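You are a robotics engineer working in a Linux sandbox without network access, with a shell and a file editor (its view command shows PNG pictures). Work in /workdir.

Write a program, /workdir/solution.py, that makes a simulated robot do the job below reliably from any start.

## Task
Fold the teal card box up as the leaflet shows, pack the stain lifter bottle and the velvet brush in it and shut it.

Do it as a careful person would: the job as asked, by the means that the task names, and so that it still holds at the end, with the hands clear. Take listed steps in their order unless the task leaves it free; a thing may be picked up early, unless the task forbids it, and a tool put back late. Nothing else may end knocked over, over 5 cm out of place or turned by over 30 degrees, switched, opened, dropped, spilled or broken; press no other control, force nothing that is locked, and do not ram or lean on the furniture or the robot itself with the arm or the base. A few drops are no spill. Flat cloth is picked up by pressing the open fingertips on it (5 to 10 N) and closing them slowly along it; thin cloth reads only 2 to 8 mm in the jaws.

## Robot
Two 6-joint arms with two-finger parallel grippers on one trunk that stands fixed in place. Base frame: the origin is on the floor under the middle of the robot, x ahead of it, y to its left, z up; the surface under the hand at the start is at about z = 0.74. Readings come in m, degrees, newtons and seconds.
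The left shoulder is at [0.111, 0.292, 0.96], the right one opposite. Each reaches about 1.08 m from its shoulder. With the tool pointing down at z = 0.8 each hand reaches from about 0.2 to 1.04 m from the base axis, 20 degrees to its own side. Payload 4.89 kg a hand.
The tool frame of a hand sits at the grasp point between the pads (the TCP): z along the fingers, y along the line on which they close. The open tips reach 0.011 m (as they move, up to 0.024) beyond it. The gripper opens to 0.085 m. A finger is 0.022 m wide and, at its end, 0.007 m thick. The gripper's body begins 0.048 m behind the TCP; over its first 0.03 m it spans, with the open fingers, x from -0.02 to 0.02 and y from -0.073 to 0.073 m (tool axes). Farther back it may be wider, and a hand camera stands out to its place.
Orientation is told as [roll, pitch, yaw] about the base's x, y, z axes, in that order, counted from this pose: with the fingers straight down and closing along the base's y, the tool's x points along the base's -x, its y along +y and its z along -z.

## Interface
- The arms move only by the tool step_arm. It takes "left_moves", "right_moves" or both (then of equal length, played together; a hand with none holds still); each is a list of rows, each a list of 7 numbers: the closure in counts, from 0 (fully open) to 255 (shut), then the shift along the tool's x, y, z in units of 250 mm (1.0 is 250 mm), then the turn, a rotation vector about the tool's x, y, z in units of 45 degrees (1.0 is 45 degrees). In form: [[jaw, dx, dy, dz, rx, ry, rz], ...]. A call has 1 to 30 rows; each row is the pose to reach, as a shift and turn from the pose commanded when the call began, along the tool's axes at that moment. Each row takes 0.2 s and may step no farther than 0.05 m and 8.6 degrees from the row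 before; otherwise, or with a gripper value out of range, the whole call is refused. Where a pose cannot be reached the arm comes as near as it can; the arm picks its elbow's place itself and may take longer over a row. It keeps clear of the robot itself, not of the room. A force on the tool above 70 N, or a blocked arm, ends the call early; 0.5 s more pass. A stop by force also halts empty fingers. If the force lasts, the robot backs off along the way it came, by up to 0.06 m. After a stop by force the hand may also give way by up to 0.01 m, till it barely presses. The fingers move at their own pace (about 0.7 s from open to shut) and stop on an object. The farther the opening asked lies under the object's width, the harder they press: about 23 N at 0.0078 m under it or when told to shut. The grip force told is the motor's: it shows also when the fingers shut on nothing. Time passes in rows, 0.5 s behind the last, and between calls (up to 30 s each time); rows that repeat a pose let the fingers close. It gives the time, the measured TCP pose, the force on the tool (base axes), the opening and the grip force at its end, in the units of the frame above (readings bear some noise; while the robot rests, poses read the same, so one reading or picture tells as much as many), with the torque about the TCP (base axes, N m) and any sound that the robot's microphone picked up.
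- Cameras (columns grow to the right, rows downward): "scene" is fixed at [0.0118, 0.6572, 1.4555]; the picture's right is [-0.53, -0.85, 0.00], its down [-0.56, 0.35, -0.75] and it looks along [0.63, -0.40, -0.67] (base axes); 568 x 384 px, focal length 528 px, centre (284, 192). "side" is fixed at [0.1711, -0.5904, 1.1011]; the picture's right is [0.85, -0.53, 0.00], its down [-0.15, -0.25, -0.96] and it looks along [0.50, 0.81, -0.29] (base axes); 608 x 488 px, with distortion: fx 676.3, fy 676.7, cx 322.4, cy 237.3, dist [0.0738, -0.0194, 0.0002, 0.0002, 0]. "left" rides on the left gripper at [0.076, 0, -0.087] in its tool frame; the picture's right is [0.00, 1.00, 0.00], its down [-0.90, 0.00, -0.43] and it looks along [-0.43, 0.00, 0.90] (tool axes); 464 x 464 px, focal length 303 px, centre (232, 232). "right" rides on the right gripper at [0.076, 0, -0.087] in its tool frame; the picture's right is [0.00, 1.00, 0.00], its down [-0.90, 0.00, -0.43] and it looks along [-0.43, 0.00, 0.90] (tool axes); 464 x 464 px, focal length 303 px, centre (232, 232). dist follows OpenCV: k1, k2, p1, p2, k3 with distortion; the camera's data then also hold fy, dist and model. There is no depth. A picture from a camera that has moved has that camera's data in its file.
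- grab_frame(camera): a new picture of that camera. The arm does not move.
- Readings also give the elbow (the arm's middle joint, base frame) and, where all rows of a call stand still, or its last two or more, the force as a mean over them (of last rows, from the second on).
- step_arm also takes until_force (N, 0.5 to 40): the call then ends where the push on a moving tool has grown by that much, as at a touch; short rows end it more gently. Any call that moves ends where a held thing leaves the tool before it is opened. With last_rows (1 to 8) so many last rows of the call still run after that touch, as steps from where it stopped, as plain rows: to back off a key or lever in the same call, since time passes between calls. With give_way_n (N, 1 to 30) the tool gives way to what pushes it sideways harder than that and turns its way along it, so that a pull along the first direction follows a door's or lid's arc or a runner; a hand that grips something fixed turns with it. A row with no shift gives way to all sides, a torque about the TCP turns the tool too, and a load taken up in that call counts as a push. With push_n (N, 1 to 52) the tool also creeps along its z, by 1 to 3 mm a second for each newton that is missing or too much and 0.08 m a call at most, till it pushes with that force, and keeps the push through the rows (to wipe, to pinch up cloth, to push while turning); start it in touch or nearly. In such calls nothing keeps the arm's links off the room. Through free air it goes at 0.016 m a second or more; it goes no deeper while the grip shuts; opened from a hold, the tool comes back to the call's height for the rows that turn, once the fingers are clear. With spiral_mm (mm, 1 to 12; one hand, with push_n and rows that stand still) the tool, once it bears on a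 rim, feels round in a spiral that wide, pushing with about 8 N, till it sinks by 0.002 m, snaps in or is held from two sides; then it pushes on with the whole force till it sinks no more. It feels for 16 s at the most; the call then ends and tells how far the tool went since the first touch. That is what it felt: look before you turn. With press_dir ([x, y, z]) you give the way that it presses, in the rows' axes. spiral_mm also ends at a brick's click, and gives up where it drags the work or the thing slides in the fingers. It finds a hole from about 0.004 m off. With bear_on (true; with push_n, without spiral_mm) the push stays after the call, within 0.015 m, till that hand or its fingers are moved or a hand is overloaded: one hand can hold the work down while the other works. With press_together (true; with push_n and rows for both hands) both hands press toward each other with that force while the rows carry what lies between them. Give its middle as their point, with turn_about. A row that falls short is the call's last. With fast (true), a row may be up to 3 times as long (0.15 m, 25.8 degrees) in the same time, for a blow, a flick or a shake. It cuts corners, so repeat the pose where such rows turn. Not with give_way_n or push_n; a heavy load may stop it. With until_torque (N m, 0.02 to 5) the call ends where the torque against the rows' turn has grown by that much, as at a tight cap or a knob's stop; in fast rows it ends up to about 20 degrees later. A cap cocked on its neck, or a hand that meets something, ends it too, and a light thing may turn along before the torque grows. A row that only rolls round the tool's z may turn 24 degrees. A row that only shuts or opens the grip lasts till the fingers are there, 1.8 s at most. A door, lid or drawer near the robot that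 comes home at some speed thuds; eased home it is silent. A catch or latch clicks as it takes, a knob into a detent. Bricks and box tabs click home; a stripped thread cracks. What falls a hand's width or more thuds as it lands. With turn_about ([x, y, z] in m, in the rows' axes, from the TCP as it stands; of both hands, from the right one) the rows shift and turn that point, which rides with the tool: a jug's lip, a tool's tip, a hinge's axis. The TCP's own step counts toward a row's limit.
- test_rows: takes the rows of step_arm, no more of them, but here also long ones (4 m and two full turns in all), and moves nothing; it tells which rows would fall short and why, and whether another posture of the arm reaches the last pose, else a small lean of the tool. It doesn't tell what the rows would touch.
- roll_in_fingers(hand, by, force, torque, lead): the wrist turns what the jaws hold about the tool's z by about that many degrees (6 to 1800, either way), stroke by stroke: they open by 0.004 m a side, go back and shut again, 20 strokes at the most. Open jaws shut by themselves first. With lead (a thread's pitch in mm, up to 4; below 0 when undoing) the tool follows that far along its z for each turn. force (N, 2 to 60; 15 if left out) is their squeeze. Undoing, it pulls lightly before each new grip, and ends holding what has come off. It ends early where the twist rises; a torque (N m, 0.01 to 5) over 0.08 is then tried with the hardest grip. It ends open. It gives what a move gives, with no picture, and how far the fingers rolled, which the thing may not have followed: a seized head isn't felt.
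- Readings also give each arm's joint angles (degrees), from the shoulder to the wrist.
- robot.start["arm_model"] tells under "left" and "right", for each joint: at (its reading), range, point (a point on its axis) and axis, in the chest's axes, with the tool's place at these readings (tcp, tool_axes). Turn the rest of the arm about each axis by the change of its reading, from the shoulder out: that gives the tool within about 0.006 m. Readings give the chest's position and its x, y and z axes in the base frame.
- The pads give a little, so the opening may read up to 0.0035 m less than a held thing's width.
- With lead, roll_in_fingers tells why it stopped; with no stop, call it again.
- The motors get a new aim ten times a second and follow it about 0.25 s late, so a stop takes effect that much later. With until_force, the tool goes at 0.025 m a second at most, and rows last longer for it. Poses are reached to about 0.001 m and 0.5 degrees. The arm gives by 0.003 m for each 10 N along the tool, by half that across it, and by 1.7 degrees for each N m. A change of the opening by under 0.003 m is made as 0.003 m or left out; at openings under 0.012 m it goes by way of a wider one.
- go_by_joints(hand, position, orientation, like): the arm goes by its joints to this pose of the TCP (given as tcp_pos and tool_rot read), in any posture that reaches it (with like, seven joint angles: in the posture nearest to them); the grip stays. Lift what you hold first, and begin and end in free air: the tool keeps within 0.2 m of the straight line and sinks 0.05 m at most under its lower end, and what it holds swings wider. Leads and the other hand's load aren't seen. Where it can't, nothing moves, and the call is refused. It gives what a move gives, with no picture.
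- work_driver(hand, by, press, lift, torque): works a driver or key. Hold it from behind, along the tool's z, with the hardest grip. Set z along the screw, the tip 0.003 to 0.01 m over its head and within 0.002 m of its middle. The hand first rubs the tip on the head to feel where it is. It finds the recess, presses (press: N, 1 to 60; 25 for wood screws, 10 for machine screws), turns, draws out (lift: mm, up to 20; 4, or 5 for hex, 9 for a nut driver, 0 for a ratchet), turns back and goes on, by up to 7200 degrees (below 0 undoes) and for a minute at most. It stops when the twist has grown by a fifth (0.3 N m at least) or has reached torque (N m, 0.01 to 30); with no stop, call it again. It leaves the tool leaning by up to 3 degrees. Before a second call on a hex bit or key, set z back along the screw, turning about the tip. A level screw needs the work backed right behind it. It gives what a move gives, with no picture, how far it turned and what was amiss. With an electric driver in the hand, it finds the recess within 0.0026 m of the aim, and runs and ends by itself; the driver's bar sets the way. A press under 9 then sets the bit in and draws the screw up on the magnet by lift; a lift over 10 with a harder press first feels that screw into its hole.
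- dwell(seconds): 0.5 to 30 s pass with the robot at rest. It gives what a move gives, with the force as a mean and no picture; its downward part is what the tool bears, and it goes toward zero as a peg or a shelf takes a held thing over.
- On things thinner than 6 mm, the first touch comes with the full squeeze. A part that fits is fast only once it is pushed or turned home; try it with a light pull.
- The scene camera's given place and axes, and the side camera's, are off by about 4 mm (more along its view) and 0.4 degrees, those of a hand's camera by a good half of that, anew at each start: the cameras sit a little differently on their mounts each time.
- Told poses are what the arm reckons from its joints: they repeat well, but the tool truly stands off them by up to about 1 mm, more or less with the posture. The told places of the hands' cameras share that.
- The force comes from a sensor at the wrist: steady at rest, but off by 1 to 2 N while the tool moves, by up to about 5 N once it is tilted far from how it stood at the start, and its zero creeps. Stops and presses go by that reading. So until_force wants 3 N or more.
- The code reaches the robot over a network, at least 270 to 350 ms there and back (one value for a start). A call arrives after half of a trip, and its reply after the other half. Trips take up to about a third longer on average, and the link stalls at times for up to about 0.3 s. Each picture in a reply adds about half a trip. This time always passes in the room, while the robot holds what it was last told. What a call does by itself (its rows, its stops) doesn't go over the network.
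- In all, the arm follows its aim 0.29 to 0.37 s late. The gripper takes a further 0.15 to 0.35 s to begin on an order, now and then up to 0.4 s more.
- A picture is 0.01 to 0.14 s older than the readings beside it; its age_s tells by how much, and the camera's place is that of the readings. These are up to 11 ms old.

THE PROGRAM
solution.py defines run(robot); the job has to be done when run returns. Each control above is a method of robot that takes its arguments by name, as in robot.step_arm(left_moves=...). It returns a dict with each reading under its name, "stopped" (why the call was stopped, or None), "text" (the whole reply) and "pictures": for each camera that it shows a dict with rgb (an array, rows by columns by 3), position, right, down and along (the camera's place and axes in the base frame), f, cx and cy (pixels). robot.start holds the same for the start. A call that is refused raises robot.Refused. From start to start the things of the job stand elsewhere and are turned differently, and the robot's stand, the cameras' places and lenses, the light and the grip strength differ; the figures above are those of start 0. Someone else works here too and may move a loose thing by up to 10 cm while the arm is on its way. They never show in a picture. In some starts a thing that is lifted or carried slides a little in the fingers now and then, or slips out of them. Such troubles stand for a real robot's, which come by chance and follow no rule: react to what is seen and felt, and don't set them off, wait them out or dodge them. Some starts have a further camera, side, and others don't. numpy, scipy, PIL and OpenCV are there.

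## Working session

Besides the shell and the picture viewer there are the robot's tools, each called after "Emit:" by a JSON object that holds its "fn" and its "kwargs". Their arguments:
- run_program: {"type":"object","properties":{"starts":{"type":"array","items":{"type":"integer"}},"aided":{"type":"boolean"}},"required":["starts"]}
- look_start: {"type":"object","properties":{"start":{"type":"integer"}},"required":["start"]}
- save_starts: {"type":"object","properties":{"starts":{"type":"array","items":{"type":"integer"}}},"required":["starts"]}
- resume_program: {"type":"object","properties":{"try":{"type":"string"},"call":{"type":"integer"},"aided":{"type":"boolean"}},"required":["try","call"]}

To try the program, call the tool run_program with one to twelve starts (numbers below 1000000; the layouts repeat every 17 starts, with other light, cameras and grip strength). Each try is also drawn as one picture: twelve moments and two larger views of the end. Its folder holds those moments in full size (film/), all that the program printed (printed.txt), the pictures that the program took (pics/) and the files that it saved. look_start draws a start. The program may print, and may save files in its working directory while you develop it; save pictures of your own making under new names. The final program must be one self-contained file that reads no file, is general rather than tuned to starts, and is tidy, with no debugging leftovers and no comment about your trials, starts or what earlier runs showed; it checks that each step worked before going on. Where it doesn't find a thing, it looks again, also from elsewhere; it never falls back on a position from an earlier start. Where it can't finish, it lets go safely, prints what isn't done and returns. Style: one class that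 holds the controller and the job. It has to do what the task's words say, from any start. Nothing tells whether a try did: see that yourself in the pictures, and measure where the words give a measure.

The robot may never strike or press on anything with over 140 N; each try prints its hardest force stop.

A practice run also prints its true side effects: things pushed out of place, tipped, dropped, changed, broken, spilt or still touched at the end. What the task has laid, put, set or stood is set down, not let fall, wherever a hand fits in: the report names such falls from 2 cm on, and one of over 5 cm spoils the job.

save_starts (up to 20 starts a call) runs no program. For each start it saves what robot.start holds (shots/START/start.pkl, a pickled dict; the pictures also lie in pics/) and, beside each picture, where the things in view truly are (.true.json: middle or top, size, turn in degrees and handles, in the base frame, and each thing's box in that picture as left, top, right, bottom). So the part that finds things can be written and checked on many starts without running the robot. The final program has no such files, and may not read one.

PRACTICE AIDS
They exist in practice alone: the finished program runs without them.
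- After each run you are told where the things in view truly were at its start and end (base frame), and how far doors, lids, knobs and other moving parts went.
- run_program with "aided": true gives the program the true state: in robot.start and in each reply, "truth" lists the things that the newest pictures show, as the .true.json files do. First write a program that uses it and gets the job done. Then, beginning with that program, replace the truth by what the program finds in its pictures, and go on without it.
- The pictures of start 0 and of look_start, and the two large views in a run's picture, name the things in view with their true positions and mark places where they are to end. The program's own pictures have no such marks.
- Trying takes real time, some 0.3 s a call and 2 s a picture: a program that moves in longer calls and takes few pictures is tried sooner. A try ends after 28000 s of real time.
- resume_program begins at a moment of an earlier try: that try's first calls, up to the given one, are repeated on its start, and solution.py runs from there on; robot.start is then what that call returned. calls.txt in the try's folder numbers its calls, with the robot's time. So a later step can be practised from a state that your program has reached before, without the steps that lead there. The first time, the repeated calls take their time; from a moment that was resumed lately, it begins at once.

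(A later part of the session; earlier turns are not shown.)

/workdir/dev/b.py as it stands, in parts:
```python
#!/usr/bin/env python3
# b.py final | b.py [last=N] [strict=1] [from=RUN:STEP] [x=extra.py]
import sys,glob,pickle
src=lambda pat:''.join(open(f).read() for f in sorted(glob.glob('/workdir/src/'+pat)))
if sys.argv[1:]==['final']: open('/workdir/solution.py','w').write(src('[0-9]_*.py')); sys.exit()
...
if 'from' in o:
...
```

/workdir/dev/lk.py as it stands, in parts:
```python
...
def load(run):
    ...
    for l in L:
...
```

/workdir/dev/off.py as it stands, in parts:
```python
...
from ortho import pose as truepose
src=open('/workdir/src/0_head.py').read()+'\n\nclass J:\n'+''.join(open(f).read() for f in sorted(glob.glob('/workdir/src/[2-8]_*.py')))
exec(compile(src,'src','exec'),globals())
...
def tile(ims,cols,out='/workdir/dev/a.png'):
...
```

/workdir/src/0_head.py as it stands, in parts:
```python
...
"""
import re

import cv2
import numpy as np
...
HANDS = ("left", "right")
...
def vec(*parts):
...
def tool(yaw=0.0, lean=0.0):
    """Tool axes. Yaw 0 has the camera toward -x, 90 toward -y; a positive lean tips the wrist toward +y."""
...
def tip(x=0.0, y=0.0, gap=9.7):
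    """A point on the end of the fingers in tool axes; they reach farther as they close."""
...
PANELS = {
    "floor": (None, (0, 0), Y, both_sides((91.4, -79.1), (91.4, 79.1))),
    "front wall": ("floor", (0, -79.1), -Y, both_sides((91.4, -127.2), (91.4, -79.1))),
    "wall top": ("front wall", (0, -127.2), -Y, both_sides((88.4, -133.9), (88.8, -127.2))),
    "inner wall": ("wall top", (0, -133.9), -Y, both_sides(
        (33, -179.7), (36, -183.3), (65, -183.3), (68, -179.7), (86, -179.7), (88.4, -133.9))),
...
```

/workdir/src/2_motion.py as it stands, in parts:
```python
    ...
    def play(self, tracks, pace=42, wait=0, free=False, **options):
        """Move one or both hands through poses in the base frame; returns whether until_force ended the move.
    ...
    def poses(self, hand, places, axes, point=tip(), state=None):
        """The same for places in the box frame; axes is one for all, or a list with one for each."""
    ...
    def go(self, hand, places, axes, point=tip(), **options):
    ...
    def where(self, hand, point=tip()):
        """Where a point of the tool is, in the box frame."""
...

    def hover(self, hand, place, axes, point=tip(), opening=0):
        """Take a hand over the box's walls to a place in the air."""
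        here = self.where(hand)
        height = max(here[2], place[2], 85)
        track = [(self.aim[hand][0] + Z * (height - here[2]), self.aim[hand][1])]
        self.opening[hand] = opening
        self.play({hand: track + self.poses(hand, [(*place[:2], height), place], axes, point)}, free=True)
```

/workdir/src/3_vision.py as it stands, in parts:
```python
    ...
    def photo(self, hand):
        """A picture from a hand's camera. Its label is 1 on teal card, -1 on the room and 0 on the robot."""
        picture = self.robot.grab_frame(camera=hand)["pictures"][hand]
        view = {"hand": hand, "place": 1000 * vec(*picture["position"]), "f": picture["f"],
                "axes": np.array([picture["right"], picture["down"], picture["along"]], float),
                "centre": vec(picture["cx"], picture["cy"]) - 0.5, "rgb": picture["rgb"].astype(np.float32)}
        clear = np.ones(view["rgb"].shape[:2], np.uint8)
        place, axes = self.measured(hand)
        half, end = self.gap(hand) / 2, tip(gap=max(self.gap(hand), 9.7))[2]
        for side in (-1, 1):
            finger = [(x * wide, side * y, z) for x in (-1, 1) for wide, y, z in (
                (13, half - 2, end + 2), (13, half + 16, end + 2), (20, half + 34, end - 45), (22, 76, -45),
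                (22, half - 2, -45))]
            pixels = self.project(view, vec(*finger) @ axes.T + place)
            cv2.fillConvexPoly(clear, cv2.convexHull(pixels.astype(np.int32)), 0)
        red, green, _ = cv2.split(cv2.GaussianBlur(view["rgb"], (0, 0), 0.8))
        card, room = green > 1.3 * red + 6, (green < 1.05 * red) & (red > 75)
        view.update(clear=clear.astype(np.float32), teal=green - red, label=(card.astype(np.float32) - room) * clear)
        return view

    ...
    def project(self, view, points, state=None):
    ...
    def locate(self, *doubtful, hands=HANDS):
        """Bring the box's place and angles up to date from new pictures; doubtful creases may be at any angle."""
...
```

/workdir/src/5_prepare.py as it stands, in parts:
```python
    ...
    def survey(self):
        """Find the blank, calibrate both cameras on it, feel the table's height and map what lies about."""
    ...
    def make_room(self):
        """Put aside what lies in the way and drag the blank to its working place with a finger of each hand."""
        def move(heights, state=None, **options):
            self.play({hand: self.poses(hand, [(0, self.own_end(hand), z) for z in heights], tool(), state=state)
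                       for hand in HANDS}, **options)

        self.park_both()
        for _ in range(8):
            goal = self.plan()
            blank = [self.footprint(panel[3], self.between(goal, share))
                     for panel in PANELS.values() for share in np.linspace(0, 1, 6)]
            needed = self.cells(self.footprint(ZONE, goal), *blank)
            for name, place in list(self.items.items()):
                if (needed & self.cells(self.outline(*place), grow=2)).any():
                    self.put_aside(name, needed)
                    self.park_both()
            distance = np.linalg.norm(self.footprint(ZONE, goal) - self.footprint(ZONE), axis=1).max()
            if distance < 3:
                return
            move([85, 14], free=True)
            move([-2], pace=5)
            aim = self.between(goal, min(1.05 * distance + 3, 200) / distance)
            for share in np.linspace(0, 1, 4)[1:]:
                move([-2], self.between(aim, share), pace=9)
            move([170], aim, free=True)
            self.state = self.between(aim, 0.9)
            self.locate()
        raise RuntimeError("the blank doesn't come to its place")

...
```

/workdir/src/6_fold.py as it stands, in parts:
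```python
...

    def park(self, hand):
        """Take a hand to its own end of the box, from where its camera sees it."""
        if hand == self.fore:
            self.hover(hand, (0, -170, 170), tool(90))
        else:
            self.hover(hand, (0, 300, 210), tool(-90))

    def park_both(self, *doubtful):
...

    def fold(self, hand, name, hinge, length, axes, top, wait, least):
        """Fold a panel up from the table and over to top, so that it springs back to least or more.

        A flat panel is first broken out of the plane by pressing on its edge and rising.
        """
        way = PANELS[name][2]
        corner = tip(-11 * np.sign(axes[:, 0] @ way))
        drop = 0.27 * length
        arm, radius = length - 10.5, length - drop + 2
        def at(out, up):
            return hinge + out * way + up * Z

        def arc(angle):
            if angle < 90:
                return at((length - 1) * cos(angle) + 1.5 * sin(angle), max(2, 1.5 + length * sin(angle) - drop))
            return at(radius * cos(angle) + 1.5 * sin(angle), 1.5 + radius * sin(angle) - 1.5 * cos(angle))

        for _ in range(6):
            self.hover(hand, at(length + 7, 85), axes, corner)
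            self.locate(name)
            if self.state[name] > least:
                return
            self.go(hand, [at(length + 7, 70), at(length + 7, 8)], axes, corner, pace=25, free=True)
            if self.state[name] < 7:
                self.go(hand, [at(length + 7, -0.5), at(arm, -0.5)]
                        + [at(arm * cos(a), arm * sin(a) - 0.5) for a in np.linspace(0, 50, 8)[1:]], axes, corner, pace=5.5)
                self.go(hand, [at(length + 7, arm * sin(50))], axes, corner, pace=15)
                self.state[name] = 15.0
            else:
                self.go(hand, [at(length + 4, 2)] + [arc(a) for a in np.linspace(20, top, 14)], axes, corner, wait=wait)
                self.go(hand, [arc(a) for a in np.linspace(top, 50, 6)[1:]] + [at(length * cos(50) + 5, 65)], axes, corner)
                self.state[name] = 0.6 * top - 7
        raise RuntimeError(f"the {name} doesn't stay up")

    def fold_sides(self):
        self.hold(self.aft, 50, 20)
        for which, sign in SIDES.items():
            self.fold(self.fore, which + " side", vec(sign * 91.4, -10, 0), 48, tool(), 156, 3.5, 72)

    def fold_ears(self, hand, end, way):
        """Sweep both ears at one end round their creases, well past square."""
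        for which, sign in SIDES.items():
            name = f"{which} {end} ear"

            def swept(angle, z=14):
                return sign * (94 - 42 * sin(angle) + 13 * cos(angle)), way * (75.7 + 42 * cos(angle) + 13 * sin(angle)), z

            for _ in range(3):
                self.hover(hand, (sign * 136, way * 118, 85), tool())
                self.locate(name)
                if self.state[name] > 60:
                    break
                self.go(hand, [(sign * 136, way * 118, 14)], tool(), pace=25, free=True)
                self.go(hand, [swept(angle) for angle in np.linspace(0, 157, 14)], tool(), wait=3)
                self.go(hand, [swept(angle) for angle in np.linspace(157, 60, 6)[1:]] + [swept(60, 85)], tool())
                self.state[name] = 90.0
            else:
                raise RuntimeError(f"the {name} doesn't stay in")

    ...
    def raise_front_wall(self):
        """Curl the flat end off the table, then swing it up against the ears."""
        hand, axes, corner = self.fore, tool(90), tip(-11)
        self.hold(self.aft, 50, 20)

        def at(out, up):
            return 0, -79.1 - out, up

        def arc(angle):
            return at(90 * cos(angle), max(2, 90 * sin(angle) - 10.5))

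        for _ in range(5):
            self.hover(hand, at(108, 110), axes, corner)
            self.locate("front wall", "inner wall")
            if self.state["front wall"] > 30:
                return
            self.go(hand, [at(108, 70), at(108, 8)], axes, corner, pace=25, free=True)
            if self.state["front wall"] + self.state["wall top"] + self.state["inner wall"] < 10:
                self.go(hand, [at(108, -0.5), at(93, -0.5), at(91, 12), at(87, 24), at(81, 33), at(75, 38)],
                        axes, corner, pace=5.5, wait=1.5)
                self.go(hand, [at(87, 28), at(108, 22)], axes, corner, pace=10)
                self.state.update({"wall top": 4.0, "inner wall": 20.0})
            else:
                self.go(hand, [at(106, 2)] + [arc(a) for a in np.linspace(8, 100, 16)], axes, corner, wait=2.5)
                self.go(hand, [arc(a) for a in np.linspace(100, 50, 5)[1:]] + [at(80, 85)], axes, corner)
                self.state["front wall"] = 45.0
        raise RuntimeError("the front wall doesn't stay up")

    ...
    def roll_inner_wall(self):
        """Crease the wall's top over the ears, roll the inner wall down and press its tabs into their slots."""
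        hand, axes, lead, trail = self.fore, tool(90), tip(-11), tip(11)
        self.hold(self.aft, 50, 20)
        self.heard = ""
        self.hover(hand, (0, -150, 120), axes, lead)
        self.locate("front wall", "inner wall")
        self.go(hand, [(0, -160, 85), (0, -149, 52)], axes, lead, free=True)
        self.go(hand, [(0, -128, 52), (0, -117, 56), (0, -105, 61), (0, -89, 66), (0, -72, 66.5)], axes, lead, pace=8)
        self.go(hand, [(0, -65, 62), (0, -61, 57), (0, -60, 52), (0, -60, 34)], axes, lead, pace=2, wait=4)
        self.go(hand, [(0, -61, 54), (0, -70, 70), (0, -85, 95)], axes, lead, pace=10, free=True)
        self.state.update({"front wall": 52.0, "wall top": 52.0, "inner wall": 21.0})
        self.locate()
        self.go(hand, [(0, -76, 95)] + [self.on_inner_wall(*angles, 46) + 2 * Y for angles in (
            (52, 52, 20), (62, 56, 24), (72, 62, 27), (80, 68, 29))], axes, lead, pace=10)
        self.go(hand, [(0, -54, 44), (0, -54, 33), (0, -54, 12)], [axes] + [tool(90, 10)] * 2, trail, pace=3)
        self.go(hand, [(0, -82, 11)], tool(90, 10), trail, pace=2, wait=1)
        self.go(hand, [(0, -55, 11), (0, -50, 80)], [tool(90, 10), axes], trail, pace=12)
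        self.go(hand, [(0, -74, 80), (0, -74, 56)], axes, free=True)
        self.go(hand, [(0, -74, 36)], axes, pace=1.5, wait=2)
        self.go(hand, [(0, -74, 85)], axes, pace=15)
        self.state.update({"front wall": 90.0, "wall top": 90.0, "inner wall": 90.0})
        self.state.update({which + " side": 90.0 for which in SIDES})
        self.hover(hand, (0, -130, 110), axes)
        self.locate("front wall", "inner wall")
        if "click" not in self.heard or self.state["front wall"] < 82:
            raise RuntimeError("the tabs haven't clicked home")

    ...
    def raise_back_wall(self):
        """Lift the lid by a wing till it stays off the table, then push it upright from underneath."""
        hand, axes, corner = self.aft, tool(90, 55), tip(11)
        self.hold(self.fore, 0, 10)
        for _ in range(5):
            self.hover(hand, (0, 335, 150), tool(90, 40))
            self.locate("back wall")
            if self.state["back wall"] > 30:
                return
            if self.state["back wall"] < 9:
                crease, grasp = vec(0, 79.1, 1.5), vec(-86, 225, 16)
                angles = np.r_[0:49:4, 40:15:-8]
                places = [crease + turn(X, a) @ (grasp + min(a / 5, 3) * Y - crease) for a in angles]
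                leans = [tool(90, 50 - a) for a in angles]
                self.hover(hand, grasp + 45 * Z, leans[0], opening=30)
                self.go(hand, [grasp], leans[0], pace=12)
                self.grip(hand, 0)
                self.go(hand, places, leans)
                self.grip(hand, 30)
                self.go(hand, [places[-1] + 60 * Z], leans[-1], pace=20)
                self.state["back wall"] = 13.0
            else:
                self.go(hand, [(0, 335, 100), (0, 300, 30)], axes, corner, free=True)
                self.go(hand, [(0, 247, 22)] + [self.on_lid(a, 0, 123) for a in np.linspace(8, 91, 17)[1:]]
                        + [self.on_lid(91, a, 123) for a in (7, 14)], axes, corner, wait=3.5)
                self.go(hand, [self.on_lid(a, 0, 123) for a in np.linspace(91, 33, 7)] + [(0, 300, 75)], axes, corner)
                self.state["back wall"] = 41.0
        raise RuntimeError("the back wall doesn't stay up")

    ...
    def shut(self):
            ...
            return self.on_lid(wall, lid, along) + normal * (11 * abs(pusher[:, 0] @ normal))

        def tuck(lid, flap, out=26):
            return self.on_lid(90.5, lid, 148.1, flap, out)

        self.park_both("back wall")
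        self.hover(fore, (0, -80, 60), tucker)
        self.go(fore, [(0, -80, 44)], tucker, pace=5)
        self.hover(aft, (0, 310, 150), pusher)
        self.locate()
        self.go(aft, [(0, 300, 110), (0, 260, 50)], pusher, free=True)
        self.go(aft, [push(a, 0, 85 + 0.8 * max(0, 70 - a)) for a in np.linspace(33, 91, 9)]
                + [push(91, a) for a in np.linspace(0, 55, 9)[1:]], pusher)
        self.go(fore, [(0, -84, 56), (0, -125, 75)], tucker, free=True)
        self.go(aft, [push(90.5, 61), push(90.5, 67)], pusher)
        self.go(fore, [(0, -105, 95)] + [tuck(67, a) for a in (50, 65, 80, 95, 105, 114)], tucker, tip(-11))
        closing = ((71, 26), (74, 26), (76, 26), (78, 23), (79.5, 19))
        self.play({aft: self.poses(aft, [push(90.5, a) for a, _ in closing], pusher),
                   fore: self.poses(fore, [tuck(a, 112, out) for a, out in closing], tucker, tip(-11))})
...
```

View /workdir/dev/a.png

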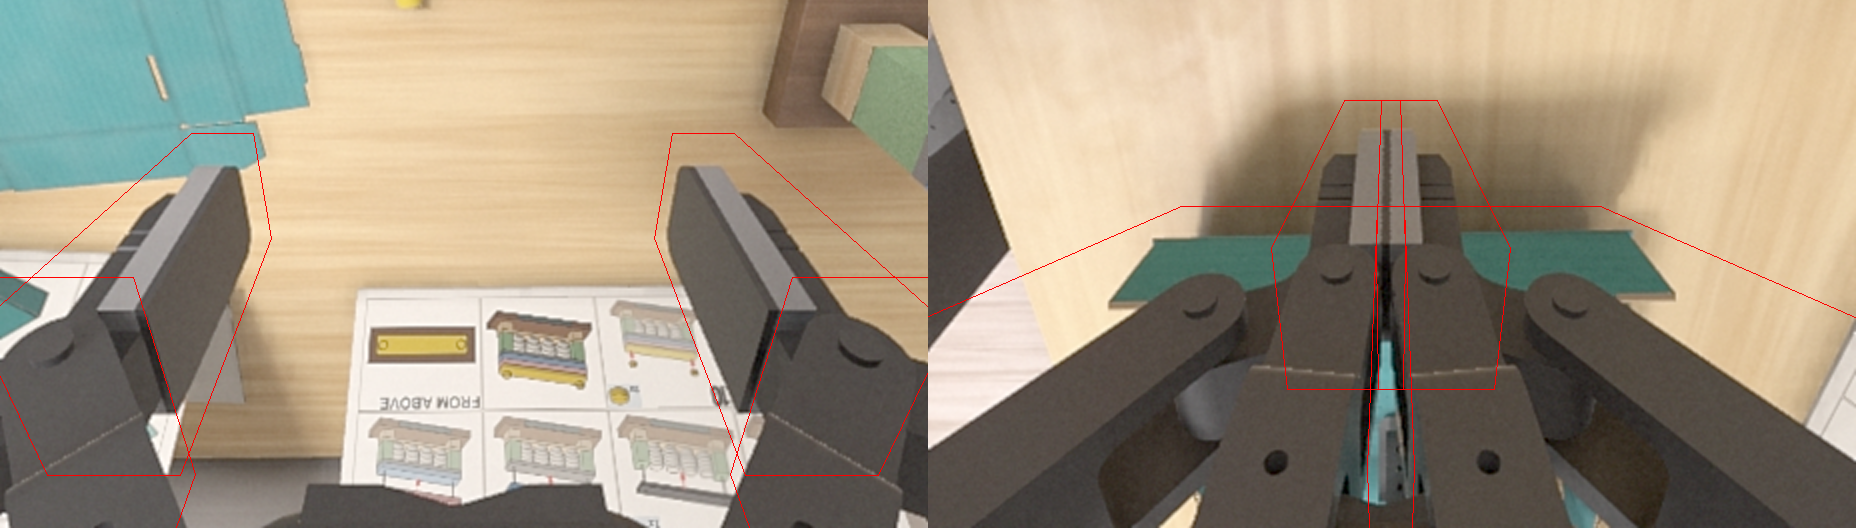

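```bash
cd /workdir && python3 - <<'E'
import sys; sys.path.insert(0,'dev')
from lk import *
V,st,m,T=pickle.load(open('runs/038_start4/survey.pkl','rb'))
L=load('038')
c=J(); c.state={}
ims=[]
for v,gap in ((V[0],85.3),(L[16]['views'][0],0)):
    im=np.clip(255*(v['rgb'][:,:,::-1]/255.)**.6,0,255).astype('u1').copy()
    im=cv2.resize(im,None,fx=2,fy=2,interpolation=cv2.INTER_CUBIC)
    cam=vec(76,0,-87); ax=np.array([[0,1,0],[-.9,0,-.43],[-.43,0,.9]]); ax/=np.linalg.norm(ax,axis=1)[:,None]
    half=gap/2; end=tip(gap=max(gap,9.7))[2]
    for side in(-1,1):
        for part in (((12,half-2,end),(12,half+9,end),(14,half-2,end-45),(14,half+18,end-40)),((8,half,end-46),(8,half+30,end-46),(8,70,-62),(14,half-4,-62)),((8,0,-52),(8,40,-52),(30,0,-70),(30,40,-70))):
            P=np.array([(x*w,side*y,z) for x in(-1,1) for w,y,z in part]); l=(P-cam)@ax.T; px=v['centre']+v['f']*l[:,:2]/l[:,2:]
            cv2.polylines(im,[cv2.convexHull((2*px).astype('i4'))],True,(0,0,255))
    ims.append(im[400:])
tile(ims,2)
E
```

```text
(no output)
```

View /workdir/dev/a.png

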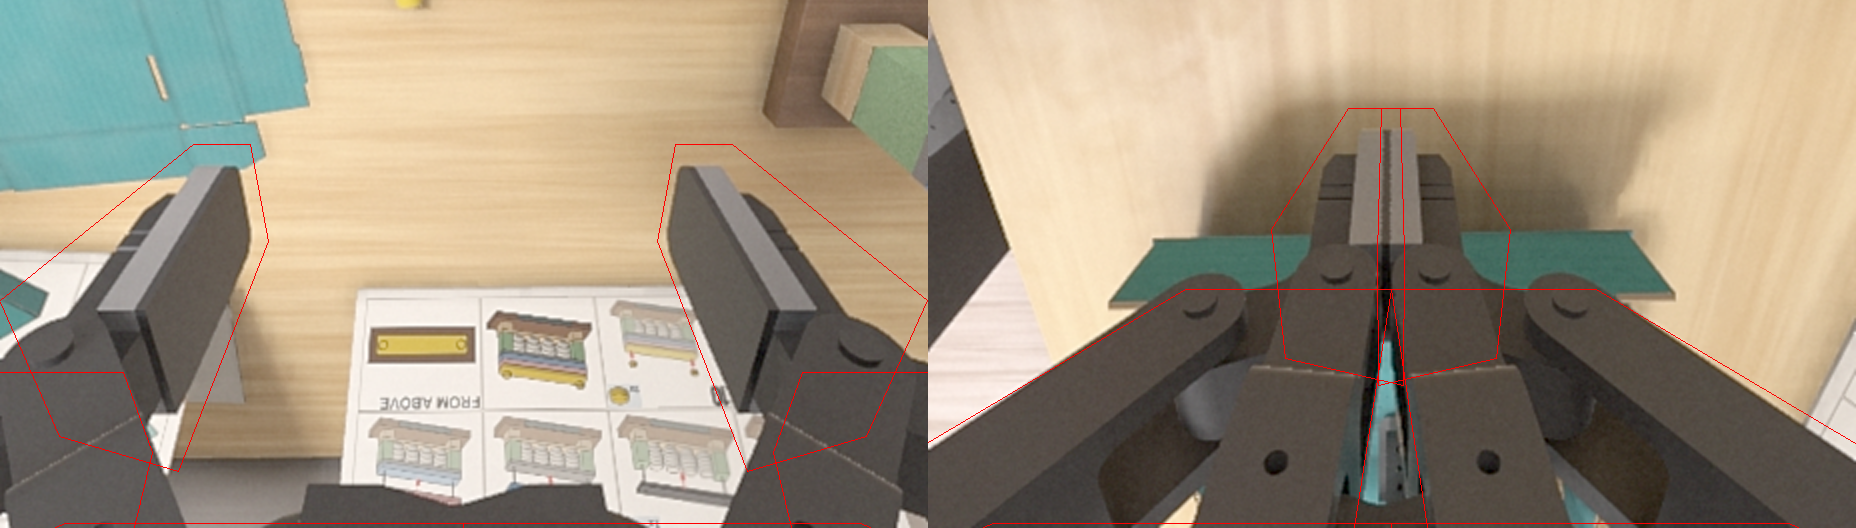

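```bash
cd /workdir && python3 - <<'E'
p='src/3_vision.py'; s=open(p).read()
a=s.index('        for side in (-1, 1):\n            finger'); b=s.index('        red, green, _ =')
s=s[:a]+'''        finger = (12, half - 2, end), (12, half + 9, end), (14, half + 18, end - 40), (14, half - 2, end - 45)
        links = (10, half, end - 43), (10, half + 33, end - 43), (10, 74, -60), (18, half - 8, -62)
        palm = (16, 0, -48), (16, 40, -48), (30, 40, -70), (30, 0, -70)
        for part, side in product((finger, links, palm), (-1, 1)):
            corners = vec(*[(x * wide, side * y, z) for x in (-1, 1) for wide, y, z in part])
            cv2.fillConvexPoly(clear, cv2.convexHull(np.int32(self.project(view, corners @ axes.T + place))), 0)
'''+s[b:]
open(p,'w').write(s)
p='src/0_head.py'; s=open(p).read()
s=s.replace("import re\n","import re\nfrom itertools import product\n"); open(p,'w').write(s)
p='src/5_prepare.py'; s=open(p).read()
s=s.replace("self.park_both()","self.look_with_both()"); open(p,'w').write(s)
p='src/6_fold.py'; s=open(p).read()
a=s.index('    def park(self'); b=s.index('    def fold(self')
s=s[:a]+'''    def park(self, hand, y=None):
        """Take a hand high over the box's middle line, by default at its own end, with its camera toward that end."""
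        usual, yaw = (-110, 90) if hand == self.fore else (270, -90)
        self.hover(hand, (0, usual if y is None else y, 205), tool(yaw))

    def look(self, hand, *doubtful, y=None):
        self.park(hand, y)
        self.locate(*doubtful, hands=[hand])

    def look_with_both(self, *doubtful):
        for hand in sorted(HANDS, key=lambda hand: self.where(hand)[2], reverse=True):
            self.park(hand)
        return self.locate(*doubtful)

    def hold(self, hand, y, press):
        """Pin the card to the table at y on its middle line; press is how far the arm is sprung."""
        axes, point = (tool(0, 30), tip(0, 7)) if hand == self.aft else (tool(0, -25), tip(0, -7))
        here = self.where(hand, point)
        if abs(here[1] - y) > 20 or here[2] > 6:
            self.look_with_both()
            self.hover(hand, (0, y, 14), axes, point)
            self.go(hand, [(0, y, -press)], axes, point, pace=6)

'''+s[b:]
s=s.replace("self.park_both(","self.look_with_both(")
s=s.replace('''            self.hover(hand, at(length + 7, 85), axes, corner)
            self.locate(name)
            if self.state[name] > least:
                return
            self.go(hand, [at(length + 7, 70), at(length + 7, 8)], axes, corner, pace=25, free=True)
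''','''            self.look(hand, name, y=self.vantage(hand, hinge[1]))
            if self.state[name] > least:
                return
            self.hover(hand, at(length + 7, 8), axes, corner)
''')
s=s.replace('''    def look(self, hand''','''    def vantage(self, hand, y):
        """Where a hand parks to see the part of the box at y."""
        return max(y - 70, -80) if hand == self.fore else min(y + 60, 270)

    def look(self, hand''')
s=s.replace('''            self.fold(self.fore, which + " side", vec(sign * 91.4, -10, 0), 48, tool(), 156, 3.5, 72)
''','''            self.fold(self.fore, which + " side", vec(sign * 91.4, -10, 0), 48, tool(), 156, 3.5, 72)
''')
s=s.replace('''                self.state[name] = 0.6 * top - 7
''','''                self.state[name] = 0.6 * top - 7
                self.state.update({ear: -12.0 for ear, panel in PANELS.items() if panel[0] == name})
''')
s=s.replace('''                self.hover(hand, (sign * 136, way * 118, 85), tool())
                self.locate(name)
                if self.state[name] > 60:
                    break
                self.go(hand, [(sign * 136, way * 118, 14)], tool(), pace=25, free=True)
''','''                self.look(hand, name, y=self.vantage(hand, way * 150))
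                if self.state[name] > 60:
                    break
                self.hover(hand, (sign * 136, way * 118, 14), tool())
''')
s=s.replace('''            self.hover(hand, at(108, 110), axes, corner)
            self.locate("front wall", "inner wall")
            if self.state["front wall"] > 30:
                return
            self.go(hand, [at(108, 70), at(108, 8)], axes, corner, pace=25, free=True)
''','''            self.look(hand, "front wall", "inner wall", y=-80)
            if self.state["front wall"] > 30:
                return
            self.hover(hand, at(108, 8), axes, corner)
''')
s=s.replace('''        self.hover(hand, (0, -150, 120), axes, lead)
        self.locate("front wall", "inner wall")
        self.go(hand, [(0, -160, 85), (0, -149, 52)], axes, lead, free=True)
''','''        self.look(hand, "front wall", "inner wall", y=-80)
        self.go(hand, [(0, -160, 130), (0, -160, 85), (0, -149, 52)], axes, lead, free=True)
''')
s=s.replace('''        self.locate()
        self.go(hand, [(0, -76, 95)]''','''        self.look(hand, y=-60)
        self.go(hand, [(0, -76, 110)], axes, lead, free=True)
        self.go(hand, [(0, -76, 95)]''')
s=s.replace('''        self.hover(hand, (0, -130, 110), axes)
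        self.locate("front wall", "inner wall")
''','''        self.look(hand, "front wall", "inner wall", y=-60)
''')
s=s.replace('''            self.hover(hand, (0, 335, 150), tool(90, 40))
            self.locate("back wall")
''','''            self.look(hand, "back wall")
''')
s=s.replace('''                self.go(hand, [(0, 335, 100), (0, 300, 30)], axes, corner, free=True)
''','''                self.go(hand, [(0, 335, 150), (0, 335, 100), (0, 300, 30)], axes, corner, free=True)
''')
s=s.replace('''        self.hover(aft, (0, 310, 150), pusher)
        self.locate()
''','''        self.look(aft)
        self.go(aft, [(0, 330, 170)], pusher, free=True)
''')
open(p,'w').write(s)
p='src/2_motion.py'; s=open(p).read()
a=s.index('    def hover(')
s=s[:a]+'''    def hover(self, hand, place, axes, point=tip(), opening=0):
        """Take a hand over the box's walls to a place in the air."""
        here = self.where(hand)
        height = max(here[2], place[2], 85)
        track = [(self.aim[hand][0] + Z * (height - here[2]), self.aim[hand][1])]
        track += self.poses(hand, [(*place[:2], z) for z in (height, max(place[2], 85))], axes, point)
        self.opening[hand] = opening
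        self.play({hand: track}, free=True)
        if place[2] < 85:
            self.go(hand, [place], axes, point, pace=20, free=True)
'''
open(p,'w').write(s)
E
python3 dev/b.py strict=1 from=038:2
```

```text
/workdir/runs/038_start4 82.7 ['39 82.7 s step_arm']
```

```bash
cd /workdir && python3 - <<'E'
p='src/2_motion.py'; s=open(p).read()
a=s.index('    def hover(')
s=s[:a]+'''    def hover(self, hand, place, axes, point=tip(), opening=0):
        """Take a hand over the box's walls to a place in the air."""
        rise = self.aim[hand][0] + Z * max(85 - self.where(hand)[2], 0), self.aim[hand][1]
        self.opening[hand] = opening
        self.play({hand: [rise, *self.poses(hand, [(*place[:2], max(place[2], 85))], axes, point)]}, free=True)
        if place[2] < 85:
            self.go(hand, [place], axes, point, pace=20, free=True)
'''
open(p,'w').write(s)
E
python3 dev/b.py strict=1 from=038:2
```

```text
/workdir/runs/038_start4 82.7 ['39 82.7 s step_arm']
```

Emit:
{"fn": "resume_program", "kwargs": {"try": "038_start4", "call": 39, "aided": true}}

```text
start 4: the program ran to its end; ended at 689 s after 245 calls; force stops 0; side effects: none; picture: runs/039_start4/film.png
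truly, at the start (base frame, m): teal card box middle [0.632, 0.276, 0.741], turned -175.0 degrees; stain lifter bottle middle [0.557, 0.537, 0.75], turned 8.0 degrees; teal card box inside top [0.632, 0.274, 0.743], turned -175.0 degrees; velvet brush middle [0.729, -0.105, 0.751], turned 94.0 degrees; teal card box right front ear middle [0.507, 0.369, 0.741], turned to -0.0 degrees (shut 90.0, open 0.0); teal card box inner wall middle [0.617, 0.433, 0.741], turned to 0.0 degrees (shut 90.0, open 0.0); teal card box wall top middle [0.62, 0.406, 0.741], turned to -0.0 degrees (shut 90.0, open 0.0); teal card box front wall middle [0.622, 0.379, 0.741], turned to -0.0 degrees (shut 90.0, open 0.0); teal card box lid flap middle [0.66, -0.018, 0.741], turned to 0.0 degrees (shut 90.0, open 0.0); scrap tray middle [0.535, 0.715, 0.755], turned -90.0 degrees; teal card box right lid wing middle [0.546, 0.063, 0.741], turned to 0.0 degrees (shut 90.0, open 0.0); teal card box right side middle [0.517, 0.265, 0.741], turned to 0.0 degrees (shut 90.0, open 0.0); teal card box lid middle [0.651, 0.075, 0.741], turned to 0.0 degrees (shut 90.0, open 0.0); teal card box right back ear middle [0.527, 0.163, 0.741], turned to 0.0 degrees (shut 90.0, open 0.0); teal card box back wall middle [0.642, 0.173, 0.741], turned to -0.0 degrees (shut 90.0, open 0.0); teal card box left lid wing middle [0.756, 0.082, 0.741], turned to 0.0 degrees (shut 90.0, open 0.0)
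truly, at the end (base frame, m): teal card box middle [0.619, 0.277, 0.741], turned -179.0 degrees; stain lifter bottle middle [0.653, 0.274, 0.753], turned -90.0 degrees; teal card box inside top [0.619, 0.275, 0.743], turned -179.0 degrees; velvet brush middle [0.585, 0.272, 0.754], turned -89.0 degrees; teal card box wall top middle [0.619, 0.353, 0.79], turned to 90.1 degrees (shut 90.0, open 0.0); teal card box front wall middle [0.619, 0.356, 0.766], turned to 89.4 degrees (shut 90.0, open 0.0); teal card box inner wall middle [0.619, 0.349, 0.766], turned to 89.1 degrees (shut 90.0, open 0.0); teal card box lid flap middle [0.619, 0.345, 0.763], turned to 84.7 degrees (shut 90.0, open 0.0); teal card box left front ear middle [0.681, 0.354, 0.766], turned to 89.6 degrees (shut 90.0, open 0.0); teal card box right front ear middle [0.556, 0.352, 0.766], turned to 89.6 degrees (shut 90.0, open 0.0); teal card box lid middle [0.619, 0.27, 0.786], turned to 94.9 degrees (shut 90.0, open 0.0); teal card box left lid wing middle [0.706, 0.273, 0.768], turned to 92.4 degrees (shut 90.0, open 0.0); teal card box right lid wing middle [0.532, 0.271, 0.768], turned to 89.4 degrees (shut 90.0, open 0.0); teal card box left side middle [0.711, 0.278, 0.766], turned to 89.7 degrees (shut 90.0, open 0.0); teal card box right side middle [0.528, 0.276, 0.766], turned to 89.7 degrees (shut 90.0, open 0.0); teal card box back wall middle [0.62, 0.197, 0.766], turned to 87.6 degrees (shut 90.0, open 0.0)
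truly, parts that move: teal card box right front ear turns from 90 (shut) to 0 (open) degrees: -0 at the start, -44 to 159.6 on the way, 89.6 at the end; teal card box inner wall turns from 90 (shut) to 0 (open) degrees: 0 at the start, 0 to 108.2 on the way, 89.1 at the end; teal card box wall top turns from 90 (shut) to 0 (open) degrees: -0 at the start, -0.2 to 90.2 on the way, 90.1 at the end; teal card box front wall turns from 90 (shut) to 0 (open) degrees: -0 at the start, -0 to 91.3 on the way, 89.4 at the end; teal card box lid flap turns from 90 (shut) to 0 (open) degrees: 0 at the start, 0 to 121 on the way, 84.7 at the end; teal card box right lid wing turns from 90 (shut) to 0 (open) degrees: 0 at the start, 0 to 162.1 on the way, 89.4 at the end; teal card box right side turns from 90 (shut) to 0 (open) degrees: 0 at the start, 0 to 150.7 on the way, 89.7 at the end; teal card box lid turns from 90 (shut) to 0 (open) degrees: 0 at the start, -0.6 to 94.9 on the way, 94.9 at the end
The box is folded, packed and shut.
```

```bash
cd /workdir && cat $(dev/L)/log.txt | cut -c1-160 | grep -v "^  .*\]   $"
```

```text
== 2 fold up the sides 82.7
L0 err [0.7 0.7 0.2] [[140, 140], [121, 121]]  0.2s
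L1 err [ 0.2  0.5 -0. ] [[156, 156]] ns=-1(0) 0.2s
   110.6 F [-132.9  -11.    30.8] f[-22.3  -3.2  11.2] ns=41  
   112.2 F [-156.6   -9.4   28.5] f[-0.2  0.1 -0.2] ns=16  
L2 err [ 0.7  1.  -0.2] [[157, 157]] ns=29(16) 0.2s
   130.2 F [-71.1 -10.   19.8] f[-7.2 -1.4  8.1] ns=151 nfe=-44 nbe=-44  
   132.4 F [-138.5  -10.5   64. ] f[-0.7  0.1 -0.4] ns=86 nfe=-20 nbe=-20  
L3 err [ 0.7  0.9 -0. ] [[164, 168]] ns=86(86) nbe=-12(-20) 0.1s
L4 err [ 0.7  0.8 -0.1] [[164, 169]] nbe=-12(-20) fs=0(0) 0.1s
   147.4 F [131.8 -11.4  34.3] f[12.8 -2.5  7.3] fs=45  
   148.9 F [157.2 -10.2  28.9] f[-0.7 -0.1 -0.1] fs=19  
L5 err [0.5 0.2 0.1] [[162, 168]] nbe=-12(-20) fs=28(19) 0.1s
   166.9 F [ 72.2 -10.5  22.3] f[6.4 0.4 8.4] fs=146 ffe=-28 fbe=-28  
   169.2 F [138.9 -10.7  65.1] f[-0.2  0.6  0.4] fs=84 ffe=-11 fbe=-11  
L6 err [ 0.5  0.5 -0.1] [[161, 165]] nbe=-12(-20) fs=84(84) 0.1s
== 3 turn in the front ears 172.7
L7 err [ 0.4  0.7 -0.1] [[163, 168]] nfe=-20(-20) nbe=-12(-20) 0.1s
   187.1 F [-65.7 -41.8  14.1] f[ 0.5 -0.4 -0.2] ns=81 nfe=160  
   190.3 F [ -64.2 -106.7   84.6] f[-0.7  0.4 -0.2] nfe=91  
L8 err [ 0.2  0.6 -0.1] [[155, 159]] nfe=90(91) nbe=-13(-20) 0.1s
L9 err [ 0.3  0.9 -0.2] [[155, 159]] nbe=-13(-20) ffe=-12(-11) 0.1s
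   209.1 F [ 65.5 -42.   14.2] f[-1.6 -0.2  0.1] fs=80 ffe=159  
   211.4 F [  63.8 -108.4   85.4] f[-0.6 -0.  -0.2] ffe=90  
L10 err [ 0.2  0.5 -0.3] [[150, 152]] ffe=90(90) 0.1s
   222.2 F [-120.7  -50.3   32.6] f[0.4 0.2 0. ] ns=86  
   228.0 F [120.5 -50.1  32.5] f[-0.8 -0.4  0.1] fs=84  
== 4 raise the front wall 228.0
L11 err [-0.1  0.9  0.1] [[142, 146]] fw=1(-0) iw=-3 0.2s
   241.7 F [   1.  -166.8   39.2] f[-0.5 -5.1  2.2] fw=1 wt=19 iw=41  
   243.6 F [   0.4 -198.    22.2] f[-0.   0.2  0.1] wt=7 iw=19  
L12 err [ 0.3  1.1 -0. ] [[148, 151]] fw=2(1) iw=19 0.2s
   256.9 F [ -0.2 -75.1  79. ] f[-0.6 -1.8  1.4] fw=86 wt=14 iw=31  
   258.8 F [   0.1 -171.    84.8] f[-0.4 -0.6 -0.6] fw=45 wt=7 iw=19  
L13 err [0. 1. 0.] [[126, 135]] fw=45(45) iw=24(19) 0.2s
== 5 roll the inner wall over till it clicks 260.7
L14 err [0.2 1.  0. ] [[123, 133]] fw=45(45) iw=25(19) 0.2s
   268.9 F [ -0.4 -84.2  66.5] f[-0.6 -4.6  0. ] fw=91 wt=11 iw=22  
   278.9 F [  0.3 -70.4  50.3] f[-8.7 -0.3 38.1] wt=86 iw=9 ns=90 nfe=108 fs=90 ffe=107  
   281.4 F [ -0.1 -95.9  94.7] f[-0.2 -0.3 -0.8] fw=52 wt=46 iw=20 ns=86 nfe=91 fs=84 ffe=90  
L15 err [0.2 1.2 0. ] [[123, 128]]  0.1s
   288.5 F [ -0.2 -44.1  57.3] f[ 0.7 -0.4  2. ] fw=73 wt=73 iw=28 ffe=92  
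   292.9 F [ -1.5 -42.1  10.9] f[-0.1  0.6  2. ] fw=88 wt=77 iw=76 ns=89 nfe=89 fs=89 ffe=89  
   297.8 F [  0.  -65.2  10.3] f[-1.  14.7  3. ] fw=90 wt=72 iw=108  
   300.5 F [ -0.7 -38.   80.1] f[-0.3 -0.8 -0.9] iw=106  
   307.5 F [ -0.2 -73.3  49.9] f[-10.9   3.8  32.8] wt=90 iw=89 click, click 
L16 err [0.4 1.3 0. ] [[80, 86]] fw=87(89) iw=100(89) 0.2s
== 6 turn in the back ears 310.9
L17 err [ 0.6  0.5 -0.2] [[69, 103], [121, 121]] iw=100(89) 0.2s
L18 err [0.4 1.7 0.1] [[155, 157]] iw=100(89) nbe=-21(-19) 0.2s
   340.9 F [-65.2  42.6  13.9] f[ 0.5 -0.5  0.6] nbe=160  
   343.3 F [-64.3 108.3  85.3] f[-0.3 -0.6 -0.3] nbe=91  
L19 err [0.4 1.3 0.1] [[146, 147]] iw=100(89) nbe=95(91) 0.2s
L20 err [0.3 1.1 0.1] [[145, 146]] iw=100(89) fbe=-12(-11) 0.2s
   361.3 F [66.2 42.3 13.3] f[-1.  -0.4  0. ] fbe=160  
   363.7 F [ 64.4 107.5  84.5] f[-0.2 -0.7 -0.5] fbe=91  
L21 err [0.2 0.7 0.2] [[141, 142]] iw=100(89) fbe=94(91) 0.2s
== 7 fold the lid's wings and flap 367.2
L22 err [0.4 0.6 0.2] [[144, 144]] iw=100(89) nw=2(0) 0.2s
   378.8 F [-124.2  200.3   21.8] f[-22.5  -5.9   8.2] nw=34  
   380.3 F [-144.4  201.6   21.4] f[-0.2 -0.5 -0.2] nw=12  
L23 err [ 0.2  0.4 -0. ] [[144, 144]] iw=100(89) nw=27(12) 0.2s
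   399.2 F [-68.9 201.8  11.5] f[-3.2  0.2  3.3] nw=162  
   401.6 F [-128.1  202.1   64.8] f[-0.4 -0.5 -0.1] nw=94  
L24 err [0.4 0.8 0.2] [[138, 139]] iw=100(89) nw=95(94) 0.1s
L25 err [0.4 0.3 0.1] [[137, 137]] iw=100(89) fW=1(0) 0.2s
   416.4 F [122.8 199.5  26.5] f[15.1 -3.6  6.8] fW=42  
   417.7 F [143.8 201.5  22.2] f[-0.9 -0.2  0.3] fW=16  
L26 err [0.7 0.2 0.1] [[142, 143]] iw=100(89) fW=15(16) 0.2s
   436.0 F [ 69.4 201.9  13.1] f[ 0.9 -1.7  3.1] fW=160  
   438.3 F [127.4 202.1  65.7] f[-0.1 -0.3 -0.4] fW=93  
L27 err [-0.   0.5 -0.1] [[134, 136]] iw=100(89) fW=93(93) 0.2s
L28 err [0.5 0.7 0.1] [[66, 95], [111, 111]] iw=100(89) 0.2s
L29 err [ 0.9  0.8 -0. ] [[112, 112]] iw=100(89) fl=1(0) 0.1s
   470.0 B [  0.8 312.3  26.4] f[-2.2 23.3 14.3] fl=42  
   471.3 B [ -0.1 331.5  21.4] f[-0.2  0.6  0.1] fl=17  
L30 err [1.1 1.6 0.2] [[104, 104]] iw=100(89) fl=19(17) 0.2s
   483.1 B [  0.  270.5  27.4] f[-0.5  3.7  3.1] fl=121  
   485.4 B [ -0.6 316.1  64.5] f[-0.2  0.9 -0.3] fl=65  
L31 err [0.7 0.9 0.2] [[102, 103]] iw=100(89) fl=68(65) 0.2s
== 8 raise the back wall 487.4
L32 err [0.7 0.9 0. ] [[61, 67], [103, 103]] iw=100(89) 0.2s
L33 err [ 0.7  0.9 -0. ] [[102, 102]] iw=100(89) bw=0(0) 0.2s
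   512.0 B [-85.5 224.1  85.1] f[-1.   1.6 -0.2] g30   
   513.3 B [-86.3 225.4  61. ] f[-1.4  0.7 -0.9] g30   
   515.0 B [-86.  224.9  16.1] f[-2.   0.9 -1.1] g30   
   517.5 B [-86.  224.5  16.3] f[-3.5  1.3 -0.9] g3 nw=90  
   522.2 B [-85.7 216.   56.4] f[ 0.5 -5.9 -2.8] g3   
   525.6 B [-86.2 216.1  56.8] f[-0.7  0.5 -1. ] g30   
   527.1 B [-86.1 218.2 116.7] f[-1.1  1.2 -0.6] g30 bw=12  
L34 err [-0.4 -1.   0.4] [[92, 94]] iw=100(89) bw=15(12) 0.2s
   552.9 B [  1.   55.8 160.7] f[-1.7  2.1 -2.6] bw=90 ld=14  
   555.6 B [  0.4 306.9  65.7] f[-2.3  0.8 -1.2] bw=41 ld=0  
L35 err [ 1.1  4.5 -0.2] [[71, 74]] iw=100(89) bw=43(41) 0.1s
== 9 pack the bottle 563.6
L36 err [1.4 2.5 0. ] [[60, 71], [65, 68]] iw=101(89) 0.3s
   574.7 F [ -60.2 -259.9  129.2] f[-0.6 -0.   0.7] g72   
spot bottle [558.2 536. ] 7.7 0.98 [ 1.2 -1. ] -0.3
   577.7 F [ -59.3 -260.4   32.5] f[-0.8 -0.   0.8] g72   
   579.9 F [ -58.8 -259.6    2. ] f[-0.6  0.3  0.7] g72   
   582.4 F [ -58.9 -259.7    2.1] f[-0.7 -0.2  0.6] g44   
   583.7 F [ -59.  -259.6   17.5] f[-1.  -0.6 -0.8] g44  bottle@[557. 535. 766.] y7.0 t0  
   588.4 F [31.8  2.6 73.3] f[-0.8 -0.3 -0.1] g44  bottle@[651. 275. 822.] y-90.0 t0  
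   592.3 F [31.9  2.1  5. ] f[-1.  -0.2  1.3] g44  bottle@[651. 275. 754.] y-90.0 t0  stopped in row 2 (left hand): the force on the tool changed by as much
   594.6 F [31.8  1.9  5. ] f[-1.  -0.1  0.5] g53   
   597.0 F [ 32.3   2.2 127.9] f[-0.5 -0.  -0.6] g53   
== 10 pack the brush 597.0
L37 err [1.1 1.8 0.1] [[68, 82], [66, 68]] iw=100(89) 0.2s
   605.2 B [104.2 382.1 131.4] f[-0.9  0.8  1.3] g66   
spot brush [ 728.9 -104.8] 94.5 0.94 [-0.1  0.2] 0.5
   608.5 B [104.8 382.4  34.7] f[-0.7  0.9  1.9] g66   
   610.6 B [106.3 382.7   5.3] f[0.3 0.2 1.4] g66   
   613.2 B [106.1 382.6   4.8] f[-0.1 -0.2  1.6] g38   
   614.5 B [105.9 382.7  21.2] f[-0.3  1.2 -0.1] g38   brush@[ 730. -105.  767.] y95.0 t0  
   624.3 B [-33.5   1.3  75.9] f[-0.8  1.  -1.3] g38   brush@[586. 276. 822.] y-89.0 t0  
   628.0 B [-35.7   3.2   7.9] f[0.1 0.1 1.6] g38   brush@[584. 274. 754.] y-89.0 t0  
   630.3 B [-35.6   3.4   6.9] f[-0.5  1.9  0.4] g47   
   632.6 B [-34.8   2.7 131.3] f[-1.   1.4  0. ] g47   
== 11 shut the lid 632.6
L38 err [1.1 2.1 0.1] [[59, 69], [67, 69]] iw=100(89) bw=42(41) 0.3s
L39 err [ 1.2  3.4 -0. ] [[67, 71]] iw=100(89) 0.1s
   661.6 B [  0.5  11.5 102. ] f[-0.9  2.7 -0.7] bw=90 ld=53  
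   664.4 B [ 1.5  3.5 89.2] f[-2.3  2.8  0.3] ld=65  
   666.8 F [  0.  -69.8  75.5] f[-1.9 -2.6  0.2] bw=86 ld=72 fl=108  
   668.7 B [ 1.  -2.6 74.9] f[-1.9  2.5  2.5] F [  0.2 -75.1  52.3] f[-1.3 -2.4  1.3] ld=82 fl=104 fbe=90  
   670.2 F [   0.3 -130.3   99.7] f[-1.2  0.5 -0.3] fl=92 nbe=90  
   675.7 B [ 1.4 -6.7 56. ] f[-3.4  1.6 11.1] bw=88 ld=94 fl=85  
L40 err [ 0.7  0.6 -0.2] [[122, 138], [13, 13]] iw=100(89) ld=90(95) fl=86(85) 0.4s
```

View /workdir/runs/039_start4/film.png

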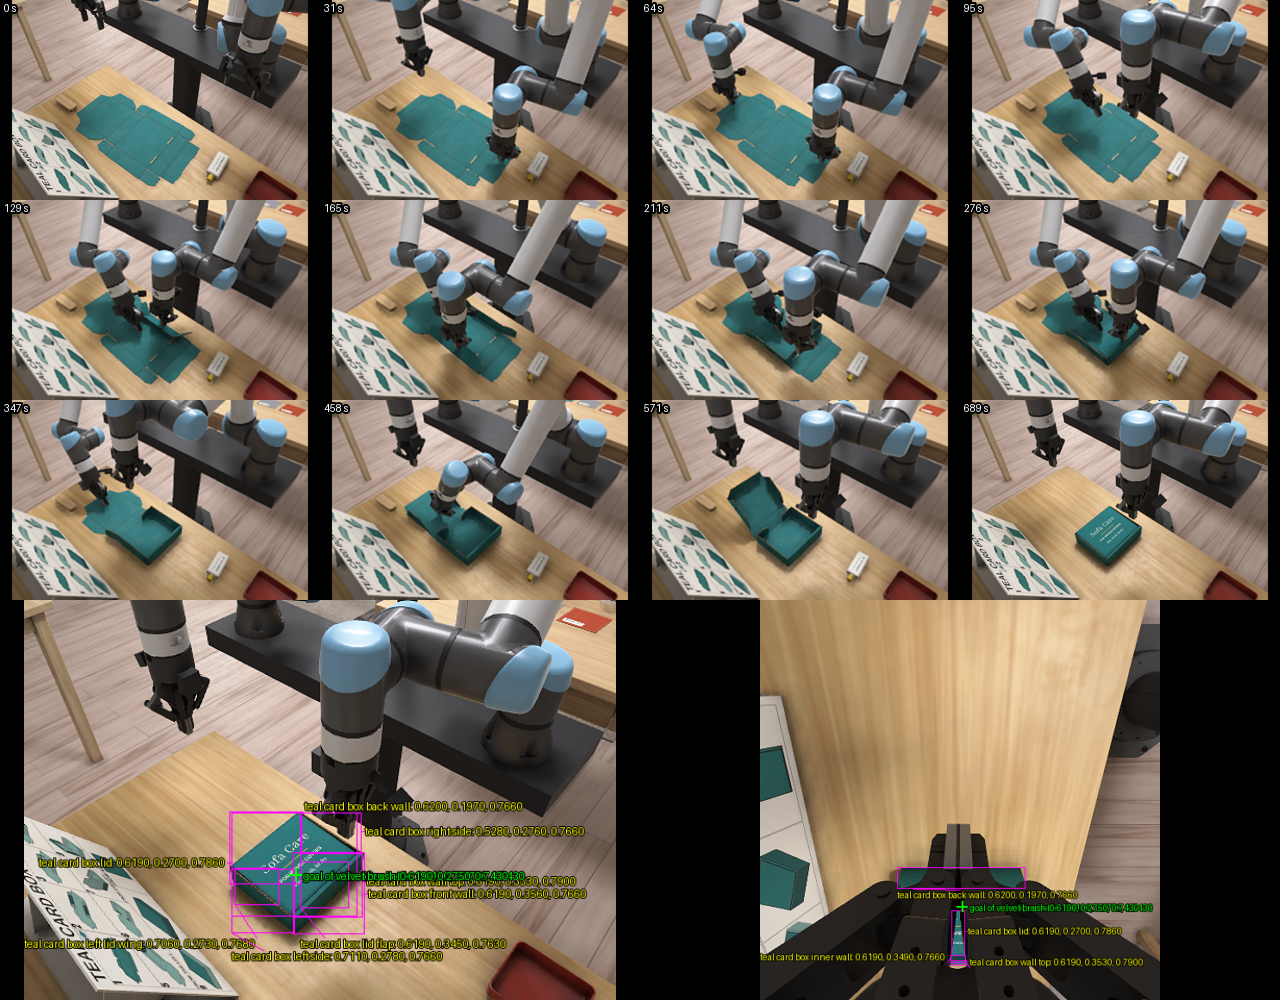

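```bash
cd /workdir; ls runs/039_start4; ls runs/039_start4/pics | wc -l; du -sh runs/039_start4; df -h /workdir | tail -1; cat runs/039_start4/printed.txt
```

```text
calls.txt
film
film.png
log.txt
looks.pkl
marks.pkl
pics
printed.txt
solution.py
102
91M	runs/039_start4
/dev/vda        252G  2.2G   80G   3% /
The box is folded, packed and shut.
```

```bash
cd /workdir && cp -r src src_v1 && python3 dev/b.py strict=1 last=1
```

```text
(no output)
```

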